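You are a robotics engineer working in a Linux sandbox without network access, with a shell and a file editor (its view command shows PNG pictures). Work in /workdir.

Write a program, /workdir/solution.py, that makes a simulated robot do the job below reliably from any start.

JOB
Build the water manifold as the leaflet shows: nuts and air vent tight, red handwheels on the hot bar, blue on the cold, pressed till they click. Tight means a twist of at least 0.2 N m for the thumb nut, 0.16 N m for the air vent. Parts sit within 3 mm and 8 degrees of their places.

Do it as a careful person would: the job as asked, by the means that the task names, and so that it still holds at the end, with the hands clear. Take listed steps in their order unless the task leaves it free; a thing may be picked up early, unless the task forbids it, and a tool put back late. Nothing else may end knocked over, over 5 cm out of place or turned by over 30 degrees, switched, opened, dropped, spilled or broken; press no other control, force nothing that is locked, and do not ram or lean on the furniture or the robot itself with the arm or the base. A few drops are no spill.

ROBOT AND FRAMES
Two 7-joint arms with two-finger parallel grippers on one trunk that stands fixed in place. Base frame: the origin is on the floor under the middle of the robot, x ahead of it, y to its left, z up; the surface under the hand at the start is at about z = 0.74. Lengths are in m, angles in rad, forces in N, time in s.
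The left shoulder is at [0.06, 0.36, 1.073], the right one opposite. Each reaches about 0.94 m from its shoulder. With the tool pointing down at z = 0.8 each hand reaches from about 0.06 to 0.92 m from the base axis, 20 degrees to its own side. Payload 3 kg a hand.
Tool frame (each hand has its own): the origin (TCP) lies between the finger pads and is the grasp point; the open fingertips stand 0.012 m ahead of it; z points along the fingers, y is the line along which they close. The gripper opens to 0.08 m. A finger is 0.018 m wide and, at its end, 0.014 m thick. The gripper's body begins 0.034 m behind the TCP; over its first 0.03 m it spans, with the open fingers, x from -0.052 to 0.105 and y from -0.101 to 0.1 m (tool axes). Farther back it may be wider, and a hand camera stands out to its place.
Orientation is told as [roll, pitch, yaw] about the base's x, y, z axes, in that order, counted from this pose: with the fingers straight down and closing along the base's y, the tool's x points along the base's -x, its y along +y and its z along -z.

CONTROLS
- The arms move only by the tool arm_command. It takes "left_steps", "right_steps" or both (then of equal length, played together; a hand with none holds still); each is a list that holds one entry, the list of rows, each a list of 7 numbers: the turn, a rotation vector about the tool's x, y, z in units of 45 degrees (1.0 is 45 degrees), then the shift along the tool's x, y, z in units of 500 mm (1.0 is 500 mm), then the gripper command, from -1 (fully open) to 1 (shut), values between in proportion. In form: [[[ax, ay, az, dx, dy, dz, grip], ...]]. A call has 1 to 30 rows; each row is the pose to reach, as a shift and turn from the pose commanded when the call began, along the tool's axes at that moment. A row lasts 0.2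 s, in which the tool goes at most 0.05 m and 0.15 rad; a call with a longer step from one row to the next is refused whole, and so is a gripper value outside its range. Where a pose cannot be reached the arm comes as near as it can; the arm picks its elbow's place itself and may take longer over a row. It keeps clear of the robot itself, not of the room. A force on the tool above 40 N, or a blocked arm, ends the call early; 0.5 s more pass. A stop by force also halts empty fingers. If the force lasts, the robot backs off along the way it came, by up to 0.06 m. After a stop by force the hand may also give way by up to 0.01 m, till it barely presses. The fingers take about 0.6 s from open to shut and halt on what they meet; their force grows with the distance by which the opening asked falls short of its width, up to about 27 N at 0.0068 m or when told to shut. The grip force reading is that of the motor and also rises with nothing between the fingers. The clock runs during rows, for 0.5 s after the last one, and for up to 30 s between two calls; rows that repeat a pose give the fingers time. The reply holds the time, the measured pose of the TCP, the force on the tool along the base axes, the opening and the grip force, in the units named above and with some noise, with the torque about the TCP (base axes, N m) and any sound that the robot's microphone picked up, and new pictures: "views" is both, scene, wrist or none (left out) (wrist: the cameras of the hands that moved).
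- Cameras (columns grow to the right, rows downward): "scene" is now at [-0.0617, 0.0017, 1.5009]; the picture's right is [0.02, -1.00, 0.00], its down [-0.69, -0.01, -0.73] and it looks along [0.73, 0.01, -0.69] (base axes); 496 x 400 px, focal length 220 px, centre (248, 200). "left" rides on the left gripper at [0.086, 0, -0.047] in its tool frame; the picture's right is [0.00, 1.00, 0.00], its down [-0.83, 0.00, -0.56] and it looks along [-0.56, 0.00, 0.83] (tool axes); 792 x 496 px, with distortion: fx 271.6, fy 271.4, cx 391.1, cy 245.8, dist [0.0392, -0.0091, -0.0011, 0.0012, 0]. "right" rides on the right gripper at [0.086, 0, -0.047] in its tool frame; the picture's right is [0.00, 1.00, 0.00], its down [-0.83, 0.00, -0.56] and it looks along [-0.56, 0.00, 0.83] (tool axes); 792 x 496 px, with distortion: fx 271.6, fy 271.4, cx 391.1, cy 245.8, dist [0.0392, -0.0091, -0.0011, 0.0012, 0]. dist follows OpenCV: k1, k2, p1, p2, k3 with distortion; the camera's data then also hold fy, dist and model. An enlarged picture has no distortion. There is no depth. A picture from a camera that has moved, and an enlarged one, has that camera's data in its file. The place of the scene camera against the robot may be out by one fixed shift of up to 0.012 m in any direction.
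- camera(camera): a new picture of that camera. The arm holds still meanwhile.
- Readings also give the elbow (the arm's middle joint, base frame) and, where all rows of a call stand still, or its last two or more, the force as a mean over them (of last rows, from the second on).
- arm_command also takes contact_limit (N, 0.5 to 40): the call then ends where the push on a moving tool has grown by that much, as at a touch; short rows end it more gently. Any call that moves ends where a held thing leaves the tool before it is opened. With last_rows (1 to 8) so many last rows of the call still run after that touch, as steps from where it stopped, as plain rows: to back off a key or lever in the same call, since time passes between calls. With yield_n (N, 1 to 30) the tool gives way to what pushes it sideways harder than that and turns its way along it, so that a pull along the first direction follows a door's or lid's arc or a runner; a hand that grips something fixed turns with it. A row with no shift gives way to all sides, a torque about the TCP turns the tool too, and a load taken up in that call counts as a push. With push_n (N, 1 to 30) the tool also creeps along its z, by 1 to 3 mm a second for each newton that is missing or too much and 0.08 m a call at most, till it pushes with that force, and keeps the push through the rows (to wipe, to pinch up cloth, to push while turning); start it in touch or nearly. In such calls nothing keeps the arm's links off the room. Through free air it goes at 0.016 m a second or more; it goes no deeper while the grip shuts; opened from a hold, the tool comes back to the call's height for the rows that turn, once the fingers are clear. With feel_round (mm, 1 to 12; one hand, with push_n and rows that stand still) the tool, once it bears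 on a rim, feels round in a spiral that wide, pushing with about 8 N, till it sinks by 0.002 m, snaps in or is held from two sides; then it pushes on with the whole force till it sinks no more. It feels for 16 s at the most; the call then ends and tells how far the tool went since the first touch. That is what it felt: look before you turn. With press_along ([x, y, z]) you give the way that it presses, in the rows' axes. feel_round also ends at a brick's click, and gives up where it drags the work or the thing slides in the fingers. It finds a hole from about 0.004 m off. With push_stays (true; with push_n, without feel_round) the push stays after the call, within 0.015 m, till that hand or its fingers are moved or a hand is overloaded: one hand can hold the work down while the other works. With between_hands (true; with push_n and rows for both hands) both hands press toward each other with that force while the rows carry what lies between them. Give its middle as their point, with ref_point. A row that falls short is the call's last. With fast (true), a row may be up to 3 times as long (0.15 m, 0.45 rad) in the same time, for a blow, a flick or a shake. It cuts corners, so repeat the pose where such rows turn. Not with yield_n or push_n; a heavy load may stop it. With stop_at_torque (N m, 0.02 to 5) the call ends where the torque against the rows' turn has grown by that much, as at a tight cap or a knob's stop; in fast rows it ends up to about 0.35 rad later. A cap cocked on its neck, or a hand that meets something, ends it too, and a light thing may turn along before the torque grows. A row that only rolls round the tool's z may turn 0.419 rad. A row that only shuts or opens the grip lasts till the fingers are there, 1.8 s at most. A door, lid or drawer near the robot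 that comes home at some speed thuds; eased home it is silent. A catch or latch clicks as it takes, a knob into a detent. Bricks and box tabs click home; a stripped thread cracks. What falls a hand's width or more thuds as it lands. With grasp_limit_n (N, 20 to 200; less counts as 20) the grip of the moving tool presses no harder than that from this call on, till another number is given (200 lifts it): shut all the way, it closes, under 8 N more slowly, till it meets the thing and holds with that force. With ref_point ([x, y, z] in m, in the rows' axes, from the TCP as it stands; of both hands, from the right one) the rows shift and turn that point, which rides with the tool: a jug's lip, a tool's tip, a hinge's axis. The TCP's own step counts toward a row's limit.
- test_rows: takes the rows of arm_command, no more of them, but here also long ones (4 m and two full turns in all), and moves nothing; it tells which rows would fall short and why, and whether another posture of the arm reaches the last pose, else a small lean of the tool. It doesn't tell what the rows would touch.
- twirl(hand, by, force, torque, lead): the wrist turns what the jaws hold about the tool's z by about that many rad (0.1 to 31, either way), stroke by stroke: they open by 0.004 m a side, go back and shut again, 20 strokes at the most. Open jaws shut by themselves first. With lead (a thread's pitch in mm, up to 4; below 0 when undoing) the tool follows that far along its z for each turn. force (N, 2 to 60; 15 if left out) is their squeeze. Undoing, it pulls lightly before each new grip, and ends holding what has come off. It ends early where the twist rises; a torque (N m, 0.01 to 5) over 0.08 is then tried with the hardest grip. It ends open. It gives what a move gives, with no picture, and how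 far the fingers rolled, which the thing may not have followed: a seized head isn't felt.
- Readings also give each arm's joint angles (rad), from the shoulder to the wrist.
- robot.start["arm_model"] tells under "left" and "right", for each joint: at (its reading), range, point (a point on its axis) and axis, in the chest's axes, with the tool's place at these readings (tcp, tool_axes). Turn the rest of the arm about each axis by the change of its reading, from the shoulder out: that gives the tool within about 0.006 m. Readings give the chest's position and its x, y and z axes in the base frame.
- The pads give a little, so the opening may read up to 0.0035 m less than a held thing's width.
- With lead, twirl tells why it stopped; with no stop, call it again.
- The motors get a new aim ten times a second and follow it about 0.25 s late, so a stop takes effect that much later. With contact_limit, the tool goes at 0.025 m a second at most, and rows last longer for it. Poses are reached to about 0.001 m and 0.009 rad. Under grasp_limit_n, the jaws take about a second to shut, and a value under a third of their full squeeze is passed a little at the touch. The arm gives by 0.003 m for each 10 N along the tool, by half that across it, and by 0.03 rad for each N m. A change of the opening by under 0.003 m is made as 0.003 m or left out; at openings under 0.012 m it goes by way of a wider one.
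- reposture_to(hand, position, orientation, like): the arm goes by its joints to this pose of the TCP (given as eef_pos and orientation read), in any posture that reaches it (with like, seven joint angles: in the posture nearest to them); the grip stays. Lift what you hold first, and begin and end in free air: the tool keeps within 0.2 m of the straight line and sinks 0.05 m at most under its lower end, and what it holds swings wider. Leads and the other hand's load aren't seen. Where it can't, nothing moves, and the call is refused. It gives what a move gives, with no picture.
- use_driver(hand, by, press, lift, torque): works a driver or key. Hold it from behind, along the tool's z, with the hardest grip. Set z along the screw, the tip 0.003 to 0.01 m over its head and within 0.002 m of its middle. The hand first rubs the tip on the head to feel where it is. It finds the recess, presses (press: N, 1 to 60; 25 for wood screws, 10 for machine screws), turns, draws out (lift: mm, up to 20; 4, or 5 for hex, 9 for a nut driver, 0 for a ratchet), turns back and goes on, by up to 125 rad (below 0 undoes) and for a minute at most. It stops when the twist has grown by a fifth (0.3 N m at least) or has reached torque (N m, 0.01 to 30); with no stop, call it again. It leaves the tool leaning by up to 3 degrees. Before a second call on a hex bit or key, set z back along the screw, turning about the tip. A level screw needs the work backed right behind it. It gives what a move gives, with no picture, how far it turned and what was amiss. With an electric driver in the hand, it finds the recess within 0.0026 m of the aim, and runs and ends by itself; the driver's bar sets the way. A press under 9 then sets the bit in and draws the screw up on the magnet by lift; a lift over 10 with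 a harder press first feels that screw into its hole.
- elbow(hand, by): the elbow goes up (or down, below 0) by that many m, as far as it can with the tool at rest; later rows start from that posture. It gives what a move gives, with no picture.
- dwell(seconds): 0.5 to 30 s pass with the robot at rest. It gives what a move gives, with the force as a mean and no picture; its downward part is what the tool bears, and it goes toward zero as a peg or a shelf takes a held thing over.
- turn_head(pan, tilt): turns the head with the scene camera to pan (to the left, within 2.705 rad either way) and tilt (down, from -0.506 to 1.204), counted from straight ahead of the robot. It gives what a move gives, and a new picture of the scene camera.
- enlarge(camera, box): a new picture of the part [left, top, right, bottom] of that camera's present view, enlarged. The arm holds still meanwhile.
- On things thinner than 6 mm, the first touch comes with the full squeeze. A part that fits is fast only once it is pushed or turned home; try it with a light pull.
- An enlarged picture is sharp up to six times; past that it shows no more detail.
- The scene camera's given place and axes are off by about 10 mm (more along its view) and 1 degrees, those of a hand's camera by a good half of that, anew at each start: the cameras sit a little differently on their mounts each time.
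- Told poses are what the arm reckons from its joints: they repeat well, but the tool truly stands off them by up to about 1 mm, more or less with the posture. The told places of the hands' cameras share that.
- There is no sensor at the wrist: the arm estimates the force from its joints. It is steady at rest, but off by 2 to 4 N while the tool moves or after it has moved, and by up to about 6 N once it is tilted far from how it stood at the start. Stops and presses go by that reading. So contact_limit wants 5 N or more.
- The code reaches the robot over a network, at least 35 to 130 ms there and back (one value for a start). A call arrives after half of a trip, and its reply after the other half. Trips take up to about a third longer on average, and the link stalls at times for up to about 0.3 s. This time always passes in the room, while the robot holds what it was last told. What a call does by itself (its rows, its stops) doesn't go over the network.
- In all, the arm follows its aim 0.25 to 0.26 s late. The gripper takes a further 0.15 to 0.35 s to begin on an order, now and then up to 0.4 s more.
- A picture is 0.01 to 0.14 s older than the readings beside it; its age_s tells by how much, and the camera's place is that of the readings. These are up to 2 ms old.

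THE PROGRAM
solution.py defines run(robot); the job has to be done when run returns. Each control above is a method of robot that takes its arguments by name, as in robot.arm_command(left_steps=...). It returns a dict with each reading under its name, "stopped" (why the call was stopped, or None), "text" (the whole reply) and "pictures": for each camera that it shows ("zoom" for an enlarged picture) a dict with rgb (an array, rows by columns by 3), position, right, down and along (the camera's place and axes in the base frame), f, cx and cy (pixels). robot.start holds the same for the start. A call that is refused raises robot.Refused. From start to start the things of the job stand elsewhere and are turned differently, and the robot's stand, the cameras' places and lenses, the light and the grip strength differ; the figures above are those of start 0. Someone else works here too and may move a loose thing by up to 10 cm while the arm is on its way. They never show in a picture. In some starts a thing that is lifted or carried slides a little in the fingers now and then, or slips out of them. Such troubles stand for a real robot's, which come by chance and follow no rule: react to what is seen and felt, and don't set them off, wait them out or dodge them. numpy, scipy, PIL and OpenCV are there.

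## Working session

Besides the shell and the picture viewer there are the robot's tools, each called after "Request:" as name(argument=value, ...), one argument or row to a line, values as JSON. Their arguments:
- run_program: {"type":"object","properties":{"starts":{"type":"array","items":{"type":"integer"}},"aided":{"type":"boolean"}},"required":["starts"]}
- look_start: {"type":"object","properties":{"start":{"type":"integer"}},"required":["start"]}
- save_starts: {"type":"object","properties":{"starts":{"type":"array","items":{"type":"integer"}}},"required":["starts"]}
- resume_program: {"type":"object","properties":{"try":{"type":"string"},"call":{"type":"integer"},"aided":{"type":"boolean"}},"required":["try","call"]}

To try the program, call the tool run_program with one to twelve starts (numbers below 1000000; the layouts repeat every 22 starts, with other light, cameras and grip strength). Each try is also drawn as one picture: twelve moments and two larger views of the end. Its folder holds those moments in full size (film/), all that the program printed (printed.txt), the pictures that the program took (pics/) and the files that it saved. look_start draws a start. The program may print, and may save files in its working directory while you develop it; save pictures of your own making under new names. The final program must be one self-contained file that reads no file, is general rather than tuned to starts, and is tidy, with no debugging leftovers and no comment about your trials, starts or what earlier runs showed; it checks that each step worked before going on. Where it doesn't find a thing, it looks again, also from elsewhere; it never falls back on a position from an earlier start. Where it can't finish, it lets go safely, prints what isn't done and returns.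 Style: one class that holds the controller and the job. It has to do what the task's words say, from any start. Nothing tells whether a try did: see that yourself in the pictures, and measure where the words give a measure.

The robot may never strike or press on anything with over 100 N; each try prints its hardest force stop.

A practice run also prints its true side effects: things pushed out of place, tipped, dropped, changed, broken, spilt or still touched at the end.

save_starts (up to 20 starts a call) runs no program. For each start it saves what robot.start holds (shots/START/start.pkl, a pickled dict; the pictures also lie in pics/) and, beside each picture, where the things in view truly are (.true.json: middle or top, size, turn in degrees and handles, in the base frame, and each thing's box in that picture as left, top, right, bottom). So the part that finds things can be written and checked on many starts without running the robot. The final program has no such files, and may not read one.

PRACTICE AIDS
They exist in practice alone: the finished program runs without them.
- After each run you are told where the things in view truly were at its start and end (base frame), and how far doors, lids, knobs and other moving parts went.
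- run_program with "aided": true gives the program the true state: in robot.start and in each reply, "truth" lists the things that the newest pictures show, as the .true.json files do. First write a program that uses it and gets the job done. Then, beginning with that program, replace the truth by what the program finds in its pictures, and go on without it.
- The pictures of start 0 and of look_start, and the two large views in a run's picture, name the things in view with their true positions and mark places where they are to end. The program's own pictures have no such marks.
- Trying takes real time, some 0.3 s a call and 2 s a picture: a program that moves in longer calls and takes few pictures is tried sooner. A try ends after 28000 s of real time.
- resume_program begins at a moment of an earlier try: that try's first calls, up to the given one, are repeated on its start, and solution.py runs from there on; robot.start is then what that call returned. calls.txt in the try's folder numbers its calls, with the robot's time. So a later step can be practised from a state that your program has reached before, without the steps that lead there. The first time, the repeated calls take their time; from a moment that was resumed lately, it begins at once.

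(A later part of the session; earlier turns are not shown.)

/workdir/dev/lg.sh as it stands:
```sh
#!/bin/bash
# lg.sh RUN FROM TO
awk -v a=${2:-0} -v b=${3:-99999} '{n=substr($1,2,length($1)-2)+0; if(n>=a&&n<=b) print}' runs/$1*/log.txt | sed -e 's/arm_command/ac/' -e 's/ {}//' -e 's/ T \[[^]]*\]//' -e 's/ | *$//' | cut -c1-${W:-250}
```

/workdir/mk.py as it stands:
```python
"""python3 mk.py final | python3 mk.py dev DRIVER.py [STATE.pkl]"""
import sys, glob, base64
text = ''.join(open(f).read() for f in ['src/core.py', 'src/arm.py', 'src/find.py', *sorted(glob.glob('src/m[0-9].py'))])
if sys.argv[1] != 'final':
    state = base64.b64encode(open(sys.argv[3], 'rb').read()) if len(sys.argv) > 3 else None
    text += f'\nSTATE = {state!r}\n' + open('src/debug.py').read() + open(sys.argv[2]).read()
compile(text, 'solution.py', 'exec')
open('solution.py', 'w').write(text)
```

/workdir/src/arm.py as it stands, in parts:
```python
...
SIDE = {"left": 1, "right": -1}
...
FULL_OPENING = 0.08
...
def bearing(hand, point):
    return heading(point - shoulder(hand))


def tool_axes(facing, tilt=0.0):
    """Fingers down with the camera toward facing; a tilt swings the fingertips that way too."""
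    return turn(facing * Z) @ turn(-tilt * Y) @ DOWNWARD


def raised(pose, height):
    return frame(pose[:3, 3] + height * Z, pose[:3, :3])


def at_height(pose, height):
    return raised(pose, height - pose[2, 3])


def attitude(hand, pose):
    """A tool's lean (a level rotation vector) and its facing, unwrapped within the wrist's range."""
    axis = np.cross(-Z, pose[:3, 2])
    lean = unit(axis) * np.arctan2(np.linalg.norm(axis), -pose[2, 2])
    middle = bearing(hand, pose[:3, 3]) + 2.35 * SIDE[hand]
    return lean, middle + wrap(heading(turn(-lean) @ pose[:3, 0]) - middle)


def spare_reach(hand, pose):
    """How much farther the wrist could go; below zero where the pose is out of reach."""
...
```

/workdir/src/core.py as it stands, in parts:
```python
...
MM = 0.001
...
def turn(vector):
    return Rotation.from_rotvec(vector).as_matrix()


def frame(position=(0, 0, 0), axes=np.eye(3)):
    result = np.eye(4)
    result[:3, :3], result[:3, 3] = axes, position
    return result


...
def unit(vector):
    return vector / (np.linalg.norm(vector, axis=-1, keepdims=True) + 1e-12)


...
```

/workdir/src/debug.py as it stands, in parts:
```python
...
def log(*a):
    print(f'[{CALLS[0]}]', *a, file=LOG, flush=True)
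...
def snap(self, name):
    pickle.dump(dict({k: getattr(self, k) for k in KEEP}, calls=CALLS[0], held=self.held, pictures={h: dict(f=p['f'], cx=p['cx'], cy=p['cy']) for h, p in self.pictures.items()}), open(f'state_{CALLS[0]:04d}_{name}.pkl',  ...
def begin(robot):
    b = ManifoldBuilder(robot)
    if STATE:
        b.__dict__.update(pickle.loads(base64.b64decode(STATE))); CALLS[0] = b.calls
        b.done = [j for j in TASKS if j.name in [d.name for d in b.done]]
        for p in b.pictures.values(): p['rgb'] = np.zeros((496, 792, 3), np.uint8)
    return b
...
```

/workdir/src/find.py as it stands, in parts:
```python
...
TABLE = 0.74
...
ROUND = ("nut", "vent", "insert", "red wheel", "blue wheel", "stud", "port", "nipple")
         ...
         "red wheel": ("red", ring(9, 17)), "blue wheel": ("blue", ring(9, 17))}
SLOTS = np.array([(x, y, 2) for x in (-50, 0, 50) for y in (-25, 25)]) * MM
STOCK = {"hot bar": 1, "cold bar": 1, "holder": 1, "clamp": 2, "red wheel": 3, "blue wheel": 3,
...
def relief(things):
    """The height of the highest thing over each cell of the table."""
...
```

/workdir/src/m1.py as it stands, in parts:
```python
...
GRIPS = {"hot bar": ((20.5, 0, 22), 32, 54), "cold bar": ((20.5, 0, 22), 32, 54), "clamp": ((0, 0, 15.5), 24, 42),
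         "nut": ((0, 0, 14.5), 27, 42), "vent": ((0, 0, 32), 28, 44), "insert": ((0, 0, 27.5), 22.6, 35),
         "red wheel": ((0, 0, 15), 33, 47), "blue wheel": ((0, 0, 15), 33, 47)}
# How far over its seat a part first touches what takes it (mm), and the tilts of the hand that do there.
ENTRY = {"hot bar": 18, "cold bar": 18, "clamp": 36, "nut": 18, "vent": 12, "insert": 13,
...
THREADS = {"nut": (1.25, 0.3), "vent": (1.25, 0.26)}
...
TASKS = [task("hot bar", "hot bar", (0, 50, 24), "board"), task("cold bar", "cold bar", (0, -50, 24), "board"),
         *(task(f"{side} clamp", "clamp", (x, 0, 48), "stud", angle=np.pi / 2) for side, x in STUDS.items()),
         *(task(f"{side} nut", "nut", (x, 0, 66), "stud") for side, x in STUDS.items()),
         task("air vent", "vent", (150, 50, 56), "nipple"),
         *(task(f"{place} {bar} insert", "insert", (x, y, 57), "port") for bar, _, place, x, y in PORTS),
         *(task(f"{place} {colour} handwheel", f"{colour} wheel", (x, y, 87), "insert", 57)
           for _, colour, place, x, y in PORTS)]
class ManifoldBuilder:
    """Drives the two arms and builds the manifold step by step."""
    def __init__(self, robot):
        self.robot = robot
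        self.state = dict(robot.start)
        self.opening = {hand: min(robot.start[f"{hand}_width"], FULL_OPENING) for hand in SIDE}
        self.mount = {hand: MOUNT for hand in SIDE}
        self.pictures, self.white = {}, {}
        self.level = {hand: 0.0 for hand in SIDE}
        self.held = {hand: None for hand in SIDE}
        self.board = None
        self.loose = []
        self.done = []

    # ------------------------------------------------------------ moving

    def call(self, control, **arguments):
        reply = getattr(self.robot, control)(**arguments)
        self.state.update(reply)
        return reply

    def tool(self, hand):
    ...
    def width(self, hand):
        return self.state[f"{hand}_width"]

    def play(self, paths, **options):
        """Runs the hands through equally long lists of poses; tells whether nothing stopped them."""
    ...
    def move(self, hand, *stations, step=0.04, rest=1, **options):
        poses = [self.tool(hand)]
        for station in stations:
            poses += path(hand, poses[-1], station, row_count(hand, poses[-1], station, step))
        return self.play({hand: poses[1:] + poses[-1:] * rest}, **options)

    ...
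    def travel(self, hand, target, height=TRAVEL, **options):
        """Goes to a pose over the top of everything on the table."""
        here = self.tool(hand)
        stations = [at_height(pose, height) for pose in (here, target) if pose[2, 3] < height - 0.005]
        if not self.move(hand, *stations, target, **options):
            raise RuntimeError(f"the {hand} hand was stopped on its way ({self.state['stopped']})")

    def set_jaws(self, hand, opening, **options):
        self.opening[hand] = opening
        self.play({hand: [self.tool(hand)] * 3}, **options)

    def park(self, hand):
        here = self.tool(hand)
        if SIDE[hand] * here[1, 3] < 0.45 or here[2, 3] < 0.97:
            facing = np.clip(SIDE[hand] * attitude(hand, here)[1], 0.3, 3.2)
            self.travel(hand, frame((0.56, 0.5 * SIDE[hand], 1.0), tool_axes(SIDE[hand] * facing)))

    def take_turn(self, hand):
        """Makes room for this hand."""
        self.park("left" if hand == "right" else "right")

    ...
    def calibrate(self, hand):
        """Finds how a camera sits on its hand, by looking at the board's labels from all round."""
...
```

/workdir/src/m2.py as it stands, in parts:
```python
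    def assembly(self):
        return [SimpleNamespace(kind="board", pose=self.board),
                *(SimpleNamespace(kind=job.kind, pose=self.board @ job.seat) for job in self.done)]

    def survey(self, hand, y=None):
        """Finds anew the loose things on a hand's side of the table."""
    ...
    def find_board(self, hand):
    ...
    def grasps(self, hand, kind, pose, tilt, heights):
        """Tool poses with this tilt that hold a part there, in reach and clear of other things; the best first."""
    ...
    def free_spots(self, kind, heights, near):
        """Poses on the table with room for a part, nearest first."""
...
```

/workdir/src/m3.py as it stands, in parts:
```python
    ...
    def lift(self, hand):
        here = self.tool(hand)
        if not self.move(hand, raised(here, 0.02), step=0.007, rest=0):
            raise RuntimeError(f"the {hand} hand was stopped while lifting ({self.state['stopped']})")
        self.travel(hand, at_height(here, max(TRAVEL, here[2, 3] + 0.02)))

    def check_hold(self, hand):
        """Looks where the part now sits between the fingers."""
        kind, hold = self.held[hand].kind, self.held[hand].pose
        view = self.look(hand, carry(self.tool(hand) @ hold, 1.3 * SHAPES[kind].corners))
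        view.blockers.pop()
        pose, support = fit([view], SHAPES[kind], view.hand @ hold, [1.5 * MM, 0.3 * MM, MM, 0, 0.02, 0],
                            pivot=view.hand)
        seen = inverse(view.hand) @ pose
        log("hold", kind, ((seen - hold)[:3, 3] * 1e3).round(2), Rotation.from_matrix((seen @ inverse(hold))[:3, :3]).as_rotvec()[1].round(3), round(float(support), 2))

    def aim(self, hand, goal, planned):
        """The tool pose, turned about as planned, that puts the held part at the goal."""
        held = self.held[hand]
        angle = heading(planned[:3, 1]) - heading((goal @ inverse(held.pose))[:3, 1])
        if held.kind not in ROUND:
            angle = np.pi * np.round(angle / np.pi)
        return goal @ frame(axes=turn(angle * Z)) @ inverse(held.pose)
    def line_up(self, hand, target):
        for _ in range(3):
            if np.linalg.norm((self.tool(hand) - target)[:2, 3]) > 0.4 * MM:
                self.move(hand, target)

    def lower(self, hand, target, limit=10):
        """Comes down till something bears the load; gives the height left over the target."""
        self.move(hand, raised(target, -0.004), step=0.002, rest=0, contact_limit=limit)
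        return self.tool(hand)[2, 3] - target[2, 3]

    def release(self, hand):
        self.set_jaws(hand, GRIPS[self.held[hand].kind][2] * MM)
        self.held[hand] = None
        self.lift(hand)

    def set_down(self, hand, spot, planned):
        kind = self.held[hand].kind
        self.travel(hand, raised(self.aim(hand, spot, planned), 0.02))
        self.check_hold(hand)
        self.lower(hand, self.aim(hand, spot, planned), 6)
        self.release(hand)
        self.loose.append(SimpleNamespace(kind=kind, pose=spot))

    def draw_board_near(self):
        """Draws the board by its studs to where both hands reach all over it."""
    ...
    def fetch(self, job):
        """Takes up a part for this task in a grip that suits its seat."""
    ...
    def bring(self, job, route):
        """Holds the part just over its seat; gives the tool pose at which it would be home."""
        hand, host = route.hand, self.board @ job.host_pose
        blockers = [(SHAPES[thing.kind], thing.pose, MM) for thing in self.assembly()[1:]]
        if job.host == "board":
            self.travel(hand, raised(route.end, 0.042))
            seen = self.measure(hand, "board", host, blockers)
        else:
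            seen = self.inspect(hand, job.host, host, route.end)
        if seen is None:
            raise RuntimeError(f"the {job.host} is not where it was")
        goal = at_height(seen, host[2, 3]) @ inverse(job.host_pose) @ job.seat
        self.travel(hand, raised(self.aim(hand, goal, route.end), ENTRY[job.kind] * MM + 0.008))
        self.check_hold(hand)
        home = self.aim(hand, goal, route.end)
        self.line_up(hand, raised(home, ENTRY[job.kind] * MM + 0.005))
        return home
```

```bash
cd /workdir; dev/lg.sh 019 | grep "EXP\|heard\|settle port" | cut -d' ' -f2- 
```

```text
  settle port [0.7533 0.1241 0.7401] d [ 0.51 -0.27  0.13] yaw -1.5566 sup 0.82
EXP left hot insert A 0.010464823648993038 d [ 0.3 -0.1 10.5] F [0.2, -0.7, 1.7] [([0.754, 0.124, 0.829], 0)]
EXP 0 d [ 0.3 -0.2 10.4] F [1.4, -2.7, 4.2] [([0.754, 0.124, 0.828], 1)]
EXP 1 d [ 0.1 -0.2 10.3] F [-2.7, -1.4, 8.0] [([0.754, 0.124, 0.828], 0)]
EXP 2 d [ 0.2 -0.2 10.3] F [-3.2, -0.6, 11.7] [([0.754, 0.124, 0.828], 0)]
EXP 3 d [ 0.2 -0.3 10.3] F [-5.1, 0.0, 15.2] [([0.754, 0.124, 0.828], 0)]
EXP 4 d [-0.3  0.2  4.7] F [-2.6, -0.5, 8.3] [([0.754, 0.124, 0.823], 0)]
EXP 5 d [-0.1  0.1  4.4] F [-3.7, 0.2, 10.9] [([0.754, 0.124, 0.822], 0)]
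EXP 6 d [0.2 0.  4.3] F [-5.4, 0.8, 14.3] [([0.754, 0.124, 0.822], 1)]
EXP 7 d [ 0.6 -0.2  3.7] F [-4.1, 1.3, 15.5] [([0.754, 0.124, 0.822], 2)]
EXP 8 d [ 0.5 -0.6  2.3] F [-4.0, -0.1, 17.1] [([0.754, 0.124, 0.82], 2)]
EXP 9 d [ 0.3  0.  -0. ] F [-0.6, -0.4, 16.0] [([0.754, 0.124, 0.818], 2)]
EXP 10 d [ 0.4 -0.1 -0.9] F [-1.4, -0.6, 19.2] [([0.754, 0.124, 0.817], 2)]
EXP 11 d [ 0.4 -0.1 -0.9] F [-2.4, -0.3, 21.2] [([0.754, 0.124, 0.817], 2)]
EXP hold d [ 0.4 -0.1 -1. ] F [-0.1, 0.0, 21.8] [([0.754, 0.124, 0.817], 2)]
EXP hold d [ 0.4 -0.1 -1. ] F [-0.1, 0.1, 21.8] [([0.754, 0.124, 0.817], 2)]
EXP end [([0.754, 0.124, 0.817], 2)]
  settle port [0.7541 0.0642 0.74  ] d [ 0.44 -0.2  -0.04] yaw -1.5566 sup 0.85
EXP middle hot insert B 0.007364740075429088 d [ 1.  -0.6  7.4] F [1.2, -0.5, 2.7] [([0.755, 0.063, 0.825], 0)]
EXP open d [-0.4  0.2 22. ] F [1.5, 1.6, 1.0] [([0.755, 0.064, 0.825], 0)]
EXP 0 d [0.1 0.2 7.3] F [-1.6, 1.9, 5.3] [([0.755, 0.064, 0.825], 0)]
EXP 1 d [ 0.4 -0.3  7.5] F [-1.4, 3.9, 7.8] [([0.755, 0.063, 0.825], 0)]
EXP 2 d [ 0.5 -0.3  7.4] F [-1.6, 3.1, 10.4] [([0.755, 0.063, 0.825], 0)]
EXP 3 d [ 0.4 -0.3  7.2] F [-2.7, 3.7, 12.9] [([0.755, 0.063, 0.825], 0)]
EXP 4 d [ 0.6 -0.4  5.8] F [-0.8, 3.3, 15.5] [([0.755, 0.063, 0.824], 0)]
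EXP 5 d [ 0.3 -0.5  4.6] F [-0.2, 0.7, 13.9] [([0.755, 0.063, 0.823], 0)]
EXP 6 d [ 0.4 -0.4  4.5] F [-0.8, 1.6, 17.0] [([0.755, 0.063, 0.823], 0)]
EXP 7 d [0.1 0.1 3.1] F [1.0, -0.5, 18.0] [([0.755, 0.064, 0.821], 0)]
EXP 8 d [ 0.4 -0.3  1.2] F [1.2, 0.9, 18.3] [([0.755, 0.063, 0.819], 0)]
EXP 9 d [ 0.2 -0.1 -0.9] F [2.5, -0.9, 18.5] [([0.755, 0.064, 0.817], 0)]
EXP 10 d [ 0.2  0.  -1.2] F [0.4, 1.5, 20.2] [([0.755, 0.064, 0.817], 0)]
EXP 11 d [ 0.2 -0.1 -1.3] F [-0.1, 1.5, 24.2] [([0.755, 0.064, 0.817], 0)]
EXP 12 d [ 0.1 -0.1 -1.3] F [0.3, 2.2, 26.8] [([0.755, 0.064, 0.817], 0)]
EXP 13 d [ 0.2 -0.1 -1.3] F [-0.7, 1.3, 29.8] [([0.755, 0.064, 0.817], 0)]
EXP hold d [ 0.3 -0.2 -1.3] F [-0.8, 1.8, 30.9] [([0.755, 0.064, 0.817], 0)]
EXP hold d [ 0.3 -0.2 -1.3] F [-0.8, 1.7, 30.7] [([0.755, 0.064, 0.817], 0)]
EXP end [([0.755, 0.064, 0.817], 0), ([0.754, 0.124, 0.817], 2)]
  settle port [0.7549 0.0038 0.7402] d [ 0.4  -0.57  0.18] yaw -1.5566 sup 0.86
EXP right hot insert B 0.008585335316808607 d [ 0.6 -0.   8.6] F [3.1, 0.3, -0.3] [([0.755, 0.004, 0.827], 0)]
EXP open d [ 0.4  0.2 24.5] F [-0.4, -1.2, 0.0] [([0.755, 0.004, 0.827], 0)]
EXP 0 d [-0.   0.4  8.8] F [-0.2, 1.0, 6.3] [([0.755, 0.004, 0.827], 0)]
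EXP 1 d [ 0.5 -0.2  7.8] F [-1.2, 1.4, 7.5] [([0.756, 0.003, 0.826], 0)]
EXP 2 d [ 0.4 -0.1  7.3] F [0.8, 0.9, 9.6] [([0.756, 0.004, 0.826], 0)]
EXP 3 d [ 0.3 -0.2  7.4] F [-1.1, 1.6, 13.6] [([0.756, 0.004, 0.825], 0)]
EXP 4 d [ 0.3 -0.4  7.2] F [0.8, 0.7, 15.4] [([0.756, 0.003, 0.825], 0)]
EXP 5 d [ 0.3 -0.3  6.1] F [1.7, 0.2, 16.1] [([0.755, 0.003, 0.824], 0)]
EXP 6 d [ 0.2 -0.2  4.4] F [1.5, -0.3, 16.9] [([0.755, 0.003, 0.822], 0)]
EXP 7 d [ 0.3 -0.2  4.4] F [0.0, 0.4, 20.4] [([0.755, 0.003, 0.822], 0)]
EXP 8 d [ 0.2 -0.5  3.8] F [2.4, 0.8, 20.4] [([0.755, 0.003, 0.822], 0)]
EXP 9 d [-0.1 -0.3  1.4] F [2.9, -1.2, 20.5] [([0.755, 0.004, 0.819], 0)]
EXP 10 d [ 0.1  0.1 -1.2] F [-0.2, -0.9, 20.7] [([0.755, 0.004, 0.817], 0)]
EXP 11 d [-0.   0.1 -1.2] F [1.4, -1.5, 22.4] [([0.755, 0.004, 0.817], 0)]
EXP 12 d [ 0.1  0.1 -1.3] F [-0.6, 0.2, 25.6] [([0.755, 0.004, 0.817], 0)]
EXP 13 d [ 0.1  0.1 -1.3] F [-2.4, 1.0, 29.1] [([0.755, 0.004, 0.817], 0)]
EXP hold d [ 0.1  0.1 -1.3] F [-2.4, 1.0, 29.1] [([0.755, 0.004, 0.817], 0)]
EXP hold d [ 0.1  0.1 -1.3] F [-2.2, 0.9, 29.2] [([0.755, 0.004, 0.817], 0)]
EXP end [([0.755, 0.004, 0.817], 0), ([0.755, 0.064, 0.817], 0), ([0.754, 0.124, 0.817], 2)]
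  settle port [0.6534 0.1232 0.7401] d [0.57 0.23 0.12] yaw -1.5566 sup 0.82
EXP left cold insert A 0.010541134483909587 d [ 0.6  0.2 10.5] F [-0.3, 1.3, 2.8] [([0.654, 0.123, 0.828], 0)]
EXP 0 d [ 0.6  0.3 10.5] F [-2.3, 2.1, 7.2] [([0.654, 0.124, 0.828], 0)]
EXP 1 d [ 0.2 -0.3  9.5] F [0.3, 1.4, 7.7] [([0.654, 0.123, 0.827], 0)]
EXP 2 d [-0.1 -0.7  7.9] F [2.0, 0.1, 8.3] [([0.653, 0.123, 0.826], 0)]
EXP 3 d [-0.2 -0.6  7.8] F [0.5, 1.0, 12.1] [([0.653, 0.123, 0.825], 0)]
EXP 4 d [ 0.1 -0.3  6.6] F [1.4, -0.2, 12.7] [([0.653, 0.123, 0.825], 0)]
EXP 5 d [0.3 0.2 5. ] F [0.4, -0.6, 12.5] [([0.654, 0.123, 0.823], 0)]
EXP 6 d [0.4 0.1 4.1] F [2.1, 2.0, 14.9] [([0.654, 0.123, 0.822], 0)]
EXP 7 d [ 0.5 -0.1  2.4] F [2.1, 2.0, 15.1] [([0.654, 0.123, 0.82], 0)]
EXP 8 d [0.2 0.2 0.4] F [1.7, 1.5, 15.1] [([0.654, 0.123, 0.818], 0)]
EXP 9 d [ 0.1  0.  -0.9] F [4.0, 1.2, 16.1] [([0.653, 0.123, 0.817], 0)]
EXP 10 d [ 0.1  0.  -0.9] F [2.4, 2.0, 20.1] [([0.653, 0.123, 0.817], 0)]
EXP hold d [ 0.2  0.  -1. ] F [1.7, 2.4, 19.4] [([0.653, 0.123, 0.817], 0)]
EXP hold d [ 0.1  0.  -1.1] F [1.1, 1.6, 19.2] [([0.653, 0.123, 0.817], 0)]
EXP end [([0.755, 0.064, 0.817], 0), ([0.754, 0.124, 0.817], 2), ([0.653, 0.123, 0.817], 0)]
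```

```bash
cd /workdir
python3 - <<'E'
s=open('src/m1.py').read()
s=s.replace('(x, y, 57)','(x, y, 56)').replace('(x, y, 87), "insert", 57','(x, y, 87.5), "insert", 56')
a=s.index('# How far over its seat'); b=s.index('THREADS')
s=s[:a]+'''# How far over its seat a part meets what takes it, and how far over it rests once it has entered (mm).
ENTRY = {"hot bar": (18, 2), "cold bar": (18, 2), "clamp": (36, 2), "nut": (18, 10), "vent": (12, 8),
         "insert": (14, 12), "red wheel": (11, 5), "blue wheel": (11, 5)}
'''+s[b:]
s=s.replace('''        self.done = []
''','''        self.done = []
        self.clicked = False
''')
s=s.replace('''        self.state.update(reply)
''','''        self.state.update(reply)
        self.clicked |= "snap" in reply["text"]
''')
open('src/m1.py','w').write(s)
s=open('src/find.py').read()
s=s.replace("(x, y, 2) for x in (-50","(x, y, 2.3) for x in (-50")
open('src/find.py','w').write(s)
s=open('src/m3.py').read()
s=s.replace("ENTRY[job.kind] * MM","ENTRY[job.kind][0] * MM")
s=s.replace('''        log("hold", kind''','''        log("hold", kind''')
s=s.replace('''round(float(support), 2))

    def aim''','''round(float(support), 2))
        shift, ray = (seen - hold)[:3, 3], unit(hold[:3, 3] - self.mount[hand][:3, 3])
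        if support < 0.45:
            raise RuntimeError(f"the {kind} is not seen between the fingers")
        if np.linalg.norm(np.cross(shift, ray)) > MM or abs(shift @ ray) > 3 * MM:
            self.held[hand].pose = seen

    def aim''')
open('src/m3.py','w').write(s)
E
cat > src/m4.py <<'E'

    def push(self, hand, home, force, until=lambda: False):
        """Pushes straight down in short steps, each of which takes out the arm's sideways give."""
        for _ in range(24):
            if until() or self.state[f"{hand}_force"][2] > force or self.tool(hand)[2, 3] < home[2, 3] - 3 * MM:
                break
            self.move(hand, at_height(home, self.tool(hand)[2, 3] - 2.5 * MM), step=1.3 * MM, rest=0)
        return self.tool(hand)[2, 3] - home[2, 3]

    def ease_off(self, hand):
        """Takes the load off a hand that is pressing down."""
        self.move(hand, raised(self.tool(hand), max(self.state[f"{hand}_force"][2], 0) * 0.5 * MM), step=0.004)

    def enter(self, job, hand, home):
        """Lowers the held part until it has entered what takes it; gives the height left."""
        allowed = ENTRY[job.kind][1] * MM
        left = self.lower(hand, home)
        if left > allowed:
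            left = self.push(hand, home, 12, lambda: self.tool(hand)[2, 3] - home[2, 3] < allowed)
        log("left", job.name, round(left * 1e3, 1))
        if left > allowed:
            raise RuntimeError(f"the {job.kind} does not go in")
        return left

    def screw_tight(self, hand, kind, home, left):
        lead, torque = THREADS[kind]
        for by in (31, 31, 31, 12, 12):
            reply = self.call("twirl", hand=hand, by=by, force=28, torque=torque, lead=lead)
            self.opening[hand] = self.width(hand)
            left -= reply["fingers rolled"] / (2 * np.pi) * lead * MM
            if "rose to the torque" in reply["text"]:
                break
            self.move(hand, frame(home[:3, 3] + max(left, 0) * Z, self.tool(hand)[:3, :3]))
        self.call("twirl", hand=hand, by=1.5, force=28, torque=torque, lead=lead)
        self.unwind(hand)

    def unwind(self, hand):
        """Rolls the wrist back from the end of its range."""
        way = -SIDE[hand] * np.sign(self.state[f"{hand}_joint angles"][6] + np.pi / 4)
        here = self.tool(hand)
        self.play({hand: [frame(here[:3, 3], turn(way * 0.12 * k * Z) @ here[:3, :3]) for k in range(1, 8)]})

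    def press_home(self, hand, top, opening):
        """Presses with the fingertips on a face that is home at the given point; gives the height left."""
        facing = attitude(hand, self.tool(hand))[1]
        home = frame(top + 0.012 * Z, tool_axes(facing))
        if spare_reach(hand, home) < 0:
            hand = "left" if hand == "right" else "right"
            home = frame(home[:3, 3], tool_axes(bearing(hand, top) + 0.3 * SIDE[hand]))
            self.take_turn(hand)
        self.opening[hand] = opening
        self.travel(hand, raised(home, 0.03), height=home[2, 3] + 0.03)
        self.line_up(hand, raised(home, 0.02))
        self.lower(hand, home, 6)
        left = self.push(hand, home, 30, lambda: self.clicked)
        self.lift(hand)
        return left

    def install(self, job):
        route = self.fetch(job)
        hand, home = route.hand, self.bring(job, route)
        goal = (home @ self.held[hand].pose)[:3, 3]
        self.clicked = False
        left = self.enter(job, hand, home)
        if job.kind in THREADS:
            self.screw_tight(hand, job.kind, home, left)
        elif job.kind == "insert":
            self.push(hand, home, 13, lambda: self.tool(hand)[2, 3] - home[2, 3] < 9 * MM)
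        elif job.kind in ROUND:
            self.push(hand, home, 20, lambda: self.clicked)
        self.ease_off(hand)
        self.release(hand)
        if job.kind == "insert":
            log("pressed", job.name, round(1e3 * self.press_home(hand, goal + 0.0257 * Z, 0.012), 1))
        elif job.kind.endswith("wheel") and not self.clicked:
            log("pressed", job.name, round(1e3 * self.press_home(hand, goal + 0.017 * Z, 0.0), 1), self.clicked)
        self.done.append(job)

    def recover(self):
        """Gets both hands up and empty after a step has gone wrong."""
        for hand in SIDE:
            held = self.held[hand]
            if held and self.width(hand) < (GRIPS[held.kind][1] - 6) * MM:
                self.held[hand] = held = None
            if not held:
                self.set_jaws(hand, np.clip(self.width(hand) + 0.008, 0.03, FULL_OPENING))
            self.lift(hand)
            if held:
                self.put_aside(hand)
        self.find_board("right")

    def put_aside(self, hand):
        held, tool = self.held[hand], self.tool(hand)
        heights, tilt = relief(self.assembly() + self.loose), np.linalg.norm(attitude(hand, tool)[0])
        for spot in self.free_spots(held.kind, heights, np.array([0.68, 0.3 * SIDE[hand], TABLE])):
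            for planned in self.grasps(hand, held.kind, spot, tilt, heights):
                if planned[:3, 1] @ self.aim(hand, spot, planned)[:3, 1] > 0.9:
                    return self.set_down(hand, spot, planned)
        raise RuntimeError(f"there is no room to put the {held.kind} down")

    def attempt(self, job):
        for _ in range(5):
            try:
                return self.install(job)
            except RuntimeError as trouble:
                print(f"{job.name}: {trouble}")
                self.recover()
        raise RuntimeError(f"the {job.name} could not be fitted")

    def prepare(self):
        for hand in SIDE:
            self.calibrate(hand)
        self.draw_board_near()
        self.find_board("right")
        self.survey("right")

    def build(self):
        if self.board is None:
            self.prepare()
        for job in TASKS[len(self.done):]:
            self.attempt(job)
        for hand in SIDE:
            self.park(hand)


def run(robot):
    ManifoldBuilder(robot).build()
E
cat > dev/d_all.py <<'E'
_attempt = ManifoldBuilder.attempt
def attempt(self, job):
    snap(self, job.name.replace(' ', '_')); log('=====', job.name); return _attempt(self, job)
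ManifoldBuilder.attempt = attempt
_rec = ManifoldBuilder.recover
def recover(self):
    import sys; log('TROUBLE', sys.exc_info()[1]); snap(self, 'trouble'); return _rec(self)
ManifoldBuilder.recover = recover
def run(robot):
    b = begin(robot)
    try:
        b.build()
    except Exception:
        snap(b, 'crash'); print(traceback.format_exc()[-700:])
    print('done', len(b.done))
E
python3 mk.py dev dev/d_all.py
```

```text
(no output)
```

Request:
run_program(
  starts=[0,5,18],
)

```text
start 0: the program ran to its end; ended at 215 s after 128 calls; force stops 0; side effects: none; picture: runs/020_start0/film.png
truly, at the start (base frame, m): manifold mounting board middle [0.727, 0.059, 0.782], turned -87.0 degrees; hot manifold bar middle [0.748, 0.29, 0.763], turned -2.0 degrees; valve insert middle [0.788, 0.486, 0.763], turned -60.0 degrees; valve insert middle [0.813, 0.443, 0.763], turned -60.0 degrees; valve insert middle [0.838, 0.4, 0.763], turned -60.0 degrees; cold manifold bar middle [0.756, -0.173, 0.763], turned 2.0 degrees; valve insert middle [0.832, 0.511, 0.763], turned -60.0 degrees; valve insert middle [0.857, 0.468, 0.763], turned -60.0 degrees; valve insert middle [0.882, 0.425, 0.763], turned -60.0 degrees; clamp bar middle [0.716, 0.425, 0.749], turned 4.0 degrees; clamp bar middle [0.632, 0.439, 0.749], turned 3.0 degrees; red handwheel middle [0.905, -0.268, 0.748], turned -106.0 degrees; red handwheel middle [0.749, -0.308, 0.748], turned -79.0 degrees; red handwheel middle [0.845, -0.399, 0.748], turned -104.0 degrees; blue handwheel middle [0.773, -0.247, 0.748], turned -90.0 degrees; blue handwheel middle [0.819, -0.33, 0.748], turned -80.0 degrees
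truly, at the end (base frame, m): manifold mounting board middle [0.703, 0.057, 0.782], turned -89.0 degrees; hot manifold bar middle [0.744, 0.058, 0.787], turned -89.0 degrees; valve insert middle [0.788, 0.486, 0.763], turned -60.0 degrees; valve insert middle [0.813, 0.443, 0.763], turned -60.0 degrees; valve insert middle [0.838, 0.4, 0.763], turned -60.0 degrees; cold manifold bar middle [0.756, -0.173, 0.763], turned 2.0 degrees; valve insert middle [0.832, 0.511, 0.763], turned -60.0 degrees; valve insert middle [0.857, 0.468, 0.763], turned -60.0 degrees; valve insert middle [0.882, 0.425, 0.763], turned -60.0 degrees; clamp bar middle [0.716, 0.425, 0.749], turned 4.0 degrees; clamp bar middle [0.632, 0.439, 0.749], turned 3.0 degrees; red handwheel middle [0.905, -0.268, 0.748], turned -106.0 degrees; red handwheel middle [0.749, -0.308, 0.748], turned -79.0 degrees; red handwheel middle [0.845, -0.399, 0.748], turned -104.0 degrees; blue handwheel middle [0.773, -0.247, 0.748], turned -90.0 degrees; blue handwheel middle [0.819, -0.33, 0.748], turned -80.0 degrees
cold bar: no hand can bring a cold bar to its place
cold bar: no hand can bring a cold bar to its place
cold bar: no hand can bring a cold bar to its place
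cold bar: no hand can bring a cold bar to its place
cold bar: no hand can bring a cold bar to its place
Traceback (most recent call last):
  File "solution.py", line 1229, in run
    b.build()
    ~~~~~~~^^
  File "solution.py", line 1161, in build
    self.attempt(job)
    ~~~~~~~~~~~~^^^^^
  File "solution.py", line 1220, in attempt
    snap(self, job.name.replace(' ', '_')); log('=====', job.name); return _attempt(self, job)
                                                                           ~~~~~~~~^^^^^^^^^^^
  File "solution.py", line 1148, in attempt
    raise RuntimeError(f"the {job.name} could not be fitted")
RuntimeError: the cold bar could not be fitted

done 1

start 5: the program ran to its end; ended at 219 s after 125 calls; force stops 0; side effects: none; picture: runs/020_start5/film.png
truly, at the start (base frame, m): manifold mounting board middle [0.72, 0.061, 0.782], turned -87.0 degrees; hot manifold bar middle [0.772, 0.297, 0.763], turned 2.0 degrees; valve insert middle [0.84, 0.5, 0.763], turned -117.0 degrees; valve insert middle [0.817, 0.455, 0.763], turned -117.0 degrees; valve insert middle [0.794, 0.411, 0.763], turned -117.0 degrees; cold manifold bar middle [0.73, -0.167, 0.763], turned -4.0 degrees; valve insert middle [0.884, 0.477, 0.763], turned -117.0 degrees; valve insert middle [0.861, 0.432, 0.763], turned -117.0 degrees; valve insert middle [0.838, 0.388, 0.763], turned -117.0 degrees; clamp bar middle [0.711, 0.422, 0.749], turned 4.0 degrees; clamp bar middle [0.65, 0.443, 0.749], turned -1.0 degrees; red handwheel middle [0.918, -0.276, 0.748], turned -62.0 degrees; red handwheel middle [0.718, -0.311, 0.748], turned -66.0 degrees; red handwheel middle [0.908, -0.343, 0.748], turned -109.0 degrees; blue handwheel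 middle [0.787, -0.24, 0.748], turned -91.0 degrees; blue handwheel middle [0.845, -0.312, 0.748], turned -83.0 degrees
truly, at the end (base frame, m): manifold mounting board middle [0.704, 0.06, 0.782], turned -89.0 degrees; hot manifold bar middle [0.746, 0.06, 0.787], turned -89.0 degrees; valve insert middle [0.84, 0.5, 0.763], turned -117.0 degrees; valve insert middle [0.817, 0.455, 0.763], turned -117.0 degrees; valve insert middle [0.794, 0.411, 0.763], turned -117.0 degrees; cold manifold bar middle [0.73, -0.167, 0.763], turned -4.0 degrees; valve insert middle [0.884, 0.477, 0.763], turned -117.0 degrees; valve insert middle [0.861, 0.432, 0.763], turned -117.0 degrees; valve insert middle [0.838, 0.388, 0.763], turned -117.0 degrees; clamp bar middle [0.711, 0.422, 0.749], turned 4.0 degrees; clamp bar middle [0.65, 0.443, 0.749], turned -1.0 degrees; red handwheel middle [0.918, -0.276, 0.748], turned -62.0 degrees; red handwheel middle [0.718, -0.311, 0.748], turned -66.0 degrees; red handwheel middle [0.908, -0.343, 0.748], turned -109.0 degrees; blue handwheel middle [0.787, -0.24, 0.748], turned -91.0 degrees; blue handwheel middle [0.845, -0.312, 0.748], turned -83.0 degrees
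cold bar: no hand can bring a cold bar to its place
cold bar: no hand can bring a cold bar to its place
cold bar: no hand can bring a cold bar to its place
cold bar: no hand can bring a cold bar to its place
cold bar: no hand can bring a cold bar to its place
Traceback (most recent call last):
  File "solution.py", line 1229, in run
    b.build()
    ~~~~~~~^^
  File "solution.py", line 1161, in build
    self.attempt(job)
    ~~~~~~~~~~~~^^^^^
  File "solution.py", line 1220, in attempt
    snap(self, job.name.replace(' ', '_')); log('=====', job.name); return _attempt(self, job)
                                                                           ~~~~~~~~^^^^^^^^^^^
  File "solution.py", line 1148, in attempt
    raise RuntimeError(f"the {job.name} could not be fitted")
RuntimeError: the cold bar could not be fitted

done 1

start 18: the program ran to its end; ended at 1340 s after 662 calls; force stops 0; side effects: none; picture: runs/020_start18/film.png
truly, at the start (base frame, m): manifold mounting board middle [0.717, 0.042, 0.782], turned -98.0 degrees; hot manifold bar middle [0.827, 0.284, 0.763], turned -1.0 degrees; valve insert middle [0.782, 0.511, 0.763], turned -82.0 degrees; valve insert middle [0.789, 0.461, 0.763], turned -82.0 degrees; valve insert middle [0.796, 0.412, 0.763], turned -82.0 degrees; cold manifold bar middle [0.804, -0.194, 0.763], turned -1.0 degrees; valve insert middle [0.831, 0.518, 0.763], turned -82.0 degrees; valve insert middle [0.838, 0.468, 0.763], turned -82.0 degrees; valve insert middle [0.845, 0.419, 0.763], turned -82.0 degrees; clamp bar middle [0.718, 0.456, 0.749], turned 0.0 degrees; clamp bar middle [0.626, 0.445, 0.749], turned 18.0 degrees; red handwheel middle [0.896, -0.277, 0.748], turned -81.0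 degrees; red handwheel middle [0.754, -0.319, 0.748], turned -79.0 degrees; red handwheel middle [0.875, -0.406, 0.748], turned -78.0 degrees; blue handwheel middle [0.82, -0.258, 0.748], turned -84.0 degrees; blue handwheel middle [0.854, -0.342, 0.748], turned -76.0 degrees
truly, at the end (base frame, m): manifold mounting board middle [0.701, 0.047, 0.782], turned -92.0 degrees; hot manifold bar middle [0.741, 0.045, 0.787], turned -92.0 degrees; valve insert middle [0.752, 0.061, 0.817], turned -117.0 degrees; valve insert middle [0.754, 0.121, 0.817], turned -126.0 degrees; valve insert middle [0.749, 0.002, 0.817], turned -113.0 degrees; cold manifold bar middle [0.642, 0.049, 0.787], turned -92.0 degrees; valve insert middle [0.653, 0.065, 0.817], turned -120.0 degrees; valve insert middle [0.655, 0.126, 0.817], turned -129.0 degrees; valve insert middle [0.651, 0.006, 0.817], turned -117.0 degrees; clamp bar middle [0.697, -0.041, 0.797], turned -92.0 degrees; clamp bar middle [0.704, 0.169, 0.797], turned -92.0 degrees; red handwheel middle [0.749, 0.001, 0.836], turned -43.0 degrees; red handwheel middle [0.753, 0.121, 0.836], turned -48.0 degrees; red handwheel middle [0.751, 0.061, 0.836], turned -26.0 degrees; blue handwheel middle [0.652, 0.065, 0.836], turned -40.0 degrees; blue handwheel middle [0.65, 0.005, 0.836], turned -28.0 degrees
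left clamp: the clamp has been moved
done 19
```

```bash
cd /workdir; for s in 0 5 18; do echo "## $s"; W=200 dev/lg.sh 020_start$s | grep "TROUBLE\|\] left \|pressed\|heard" | sed -e 's/ac .*heard/heard/' | cut -c1-90 | tr '\n' ';'; echo; done
```

```text
## 0
[73] left hot bar 0.1;[80] TROUBLE no hand can bring a cold bar to its place;[90] TROUBLE no hand can bring a cold bar to its place;[100] TROUBLE no hand can bring a cold bar to its place;[110] TROUBLE no hand can bring a cold bar to its place;[120] TROUBLE no hand can bring a cold bar to its place;
## 5
[70] left hot bar 0.3;[77] TROUBLE no hand can bring a cold bar to its place;[87] TROUBLE no hand can bring a cold bar to its place;[97] TROUBLE no hand can bring a cold bar to its place;[107] TROUBLE no hand can bring a cold bar to its place;[117] TROUBLE no hand can bring a cold bar to its place;
## 18
[70] left hot bar -0.2;[92] left cold bar 0.0;[103] TROUBLE the clamp has been moved;[131] left left clamp -0.2;[154] left right clamp 0.1;[192] left left nut 7.7;[221] left right nut 7.3;[248] left air vent 5.6;[275] left left hot insert 8.7;[294] pressed left hot insert 0.6;[313] left middle hot insert 8.6;[332] pressed middle hot insert 0.4;[351] left right hot insert 11.6;[376] pressed right hot insert 0.4;[393] left left cold insert 8.4;[411] pressed left cold insert 0.2;[428] left middle cold insert 8.5;[449] pressed middle cold insert 0.6;[468] left right cold insert 9.1;[493] pressed right cold insert 0.4;[515] left left red handwheel 2.1;[522] heard: snap;[545] left middle red handwheel 0.7;[564] heard: snap;[566] pressed middle red handwheel 0.1 True;[583] left right red handwheel 0.6;[586] heard: snap;[606] left left blue handwheel 0.9;[609] heard: snap;[629] left middle blue handwheel 0.4;[632] heard: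 snap;[653] left right blue handwheel 0.6;[657] heard: snap;
```

```bash
cd /workdir
cp -r src dev/src_v1; W=400 dev/lg.sh 020_start0 75 80 | grep spotted;  W=400 dev/lg.sh 020_start5 72 77 | grep spotted; ls -la --time-style=full-iso runs/020_start*/log.txt runs/020_start*/solution.py runs/020_start*/state_00[45]*hot_bar* | cut -c30-; ls runs/020_start18/film; du -sh runs/020_start18; df -h /workdir | tail -1
```

```text
[80]   spotted [('cold bar', 0.739, -0.164), ('red wheel', 0.75, -0.308), ('red wheel', 0.846, -0.399), ('red wheel', 0.906, -0.267), ('blue wheel', 0.82, -0.33), ('blue wheel', 0.774, -0.247), ('blue wheel', 0.778, -0.393), ('vent', 0.649, -0.423), ('nut', 0.683, -0.288), ('nut', 0.607, -0.276)]
[77]   spotted [('cold bar', 0.715, -0.155), ('red wheel', 0.717, -0.31), ('red wheel', 0.918, -0.276), ('red wheel', 0.908, -0.343), ('blue wheel', 0.845, -0.313), ('blue wheel', 0.788, -0.24), ('blue wheel', 0.772, -0.419), ('vent', 0.621, -0.27), ('nut', 0.695, -0.245), ('nut', 0.657, -0.357)]
2 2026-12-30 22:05:51.235487653 +0000 runs/020_start0/log.txt
0 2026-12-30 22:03:01.036652868 +0000 runs/020_start0/solution.py
6 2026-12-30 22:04:01.742106508 +0000 runs/020_start0/state_0052_hot_bar.pkl
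0 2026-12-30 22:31:45.060786475 +0000 runs/020_start18/log.txt
0 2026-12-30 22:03:01.190895138 +0000 runs/020_start18/solution.py
6 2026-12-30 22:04:02.223391252 +0000 runs/020_start18/state_0052_hot_bar.pkl
0 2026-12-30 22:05:50.068898179 +0000 runs/020_start5/log.txt
0 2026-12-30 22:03:01.091678377 +0000 runs/020_start5/solution.py
6 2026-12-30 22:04:03.855695519 +0000 runs/020_start5/state_0052_hot_bar.pkl
00_0s.png
01_29s.png
02_70s.png
03_101s.png
04_147s.png
05_185s.png
06_266s.png
07_385s.png
08_697s.png
09_935s.png
10_1215s.png
11_1340s.png
93M	runs/020_start18
/dev/vda        252G  2.3G   79G   3% /
```

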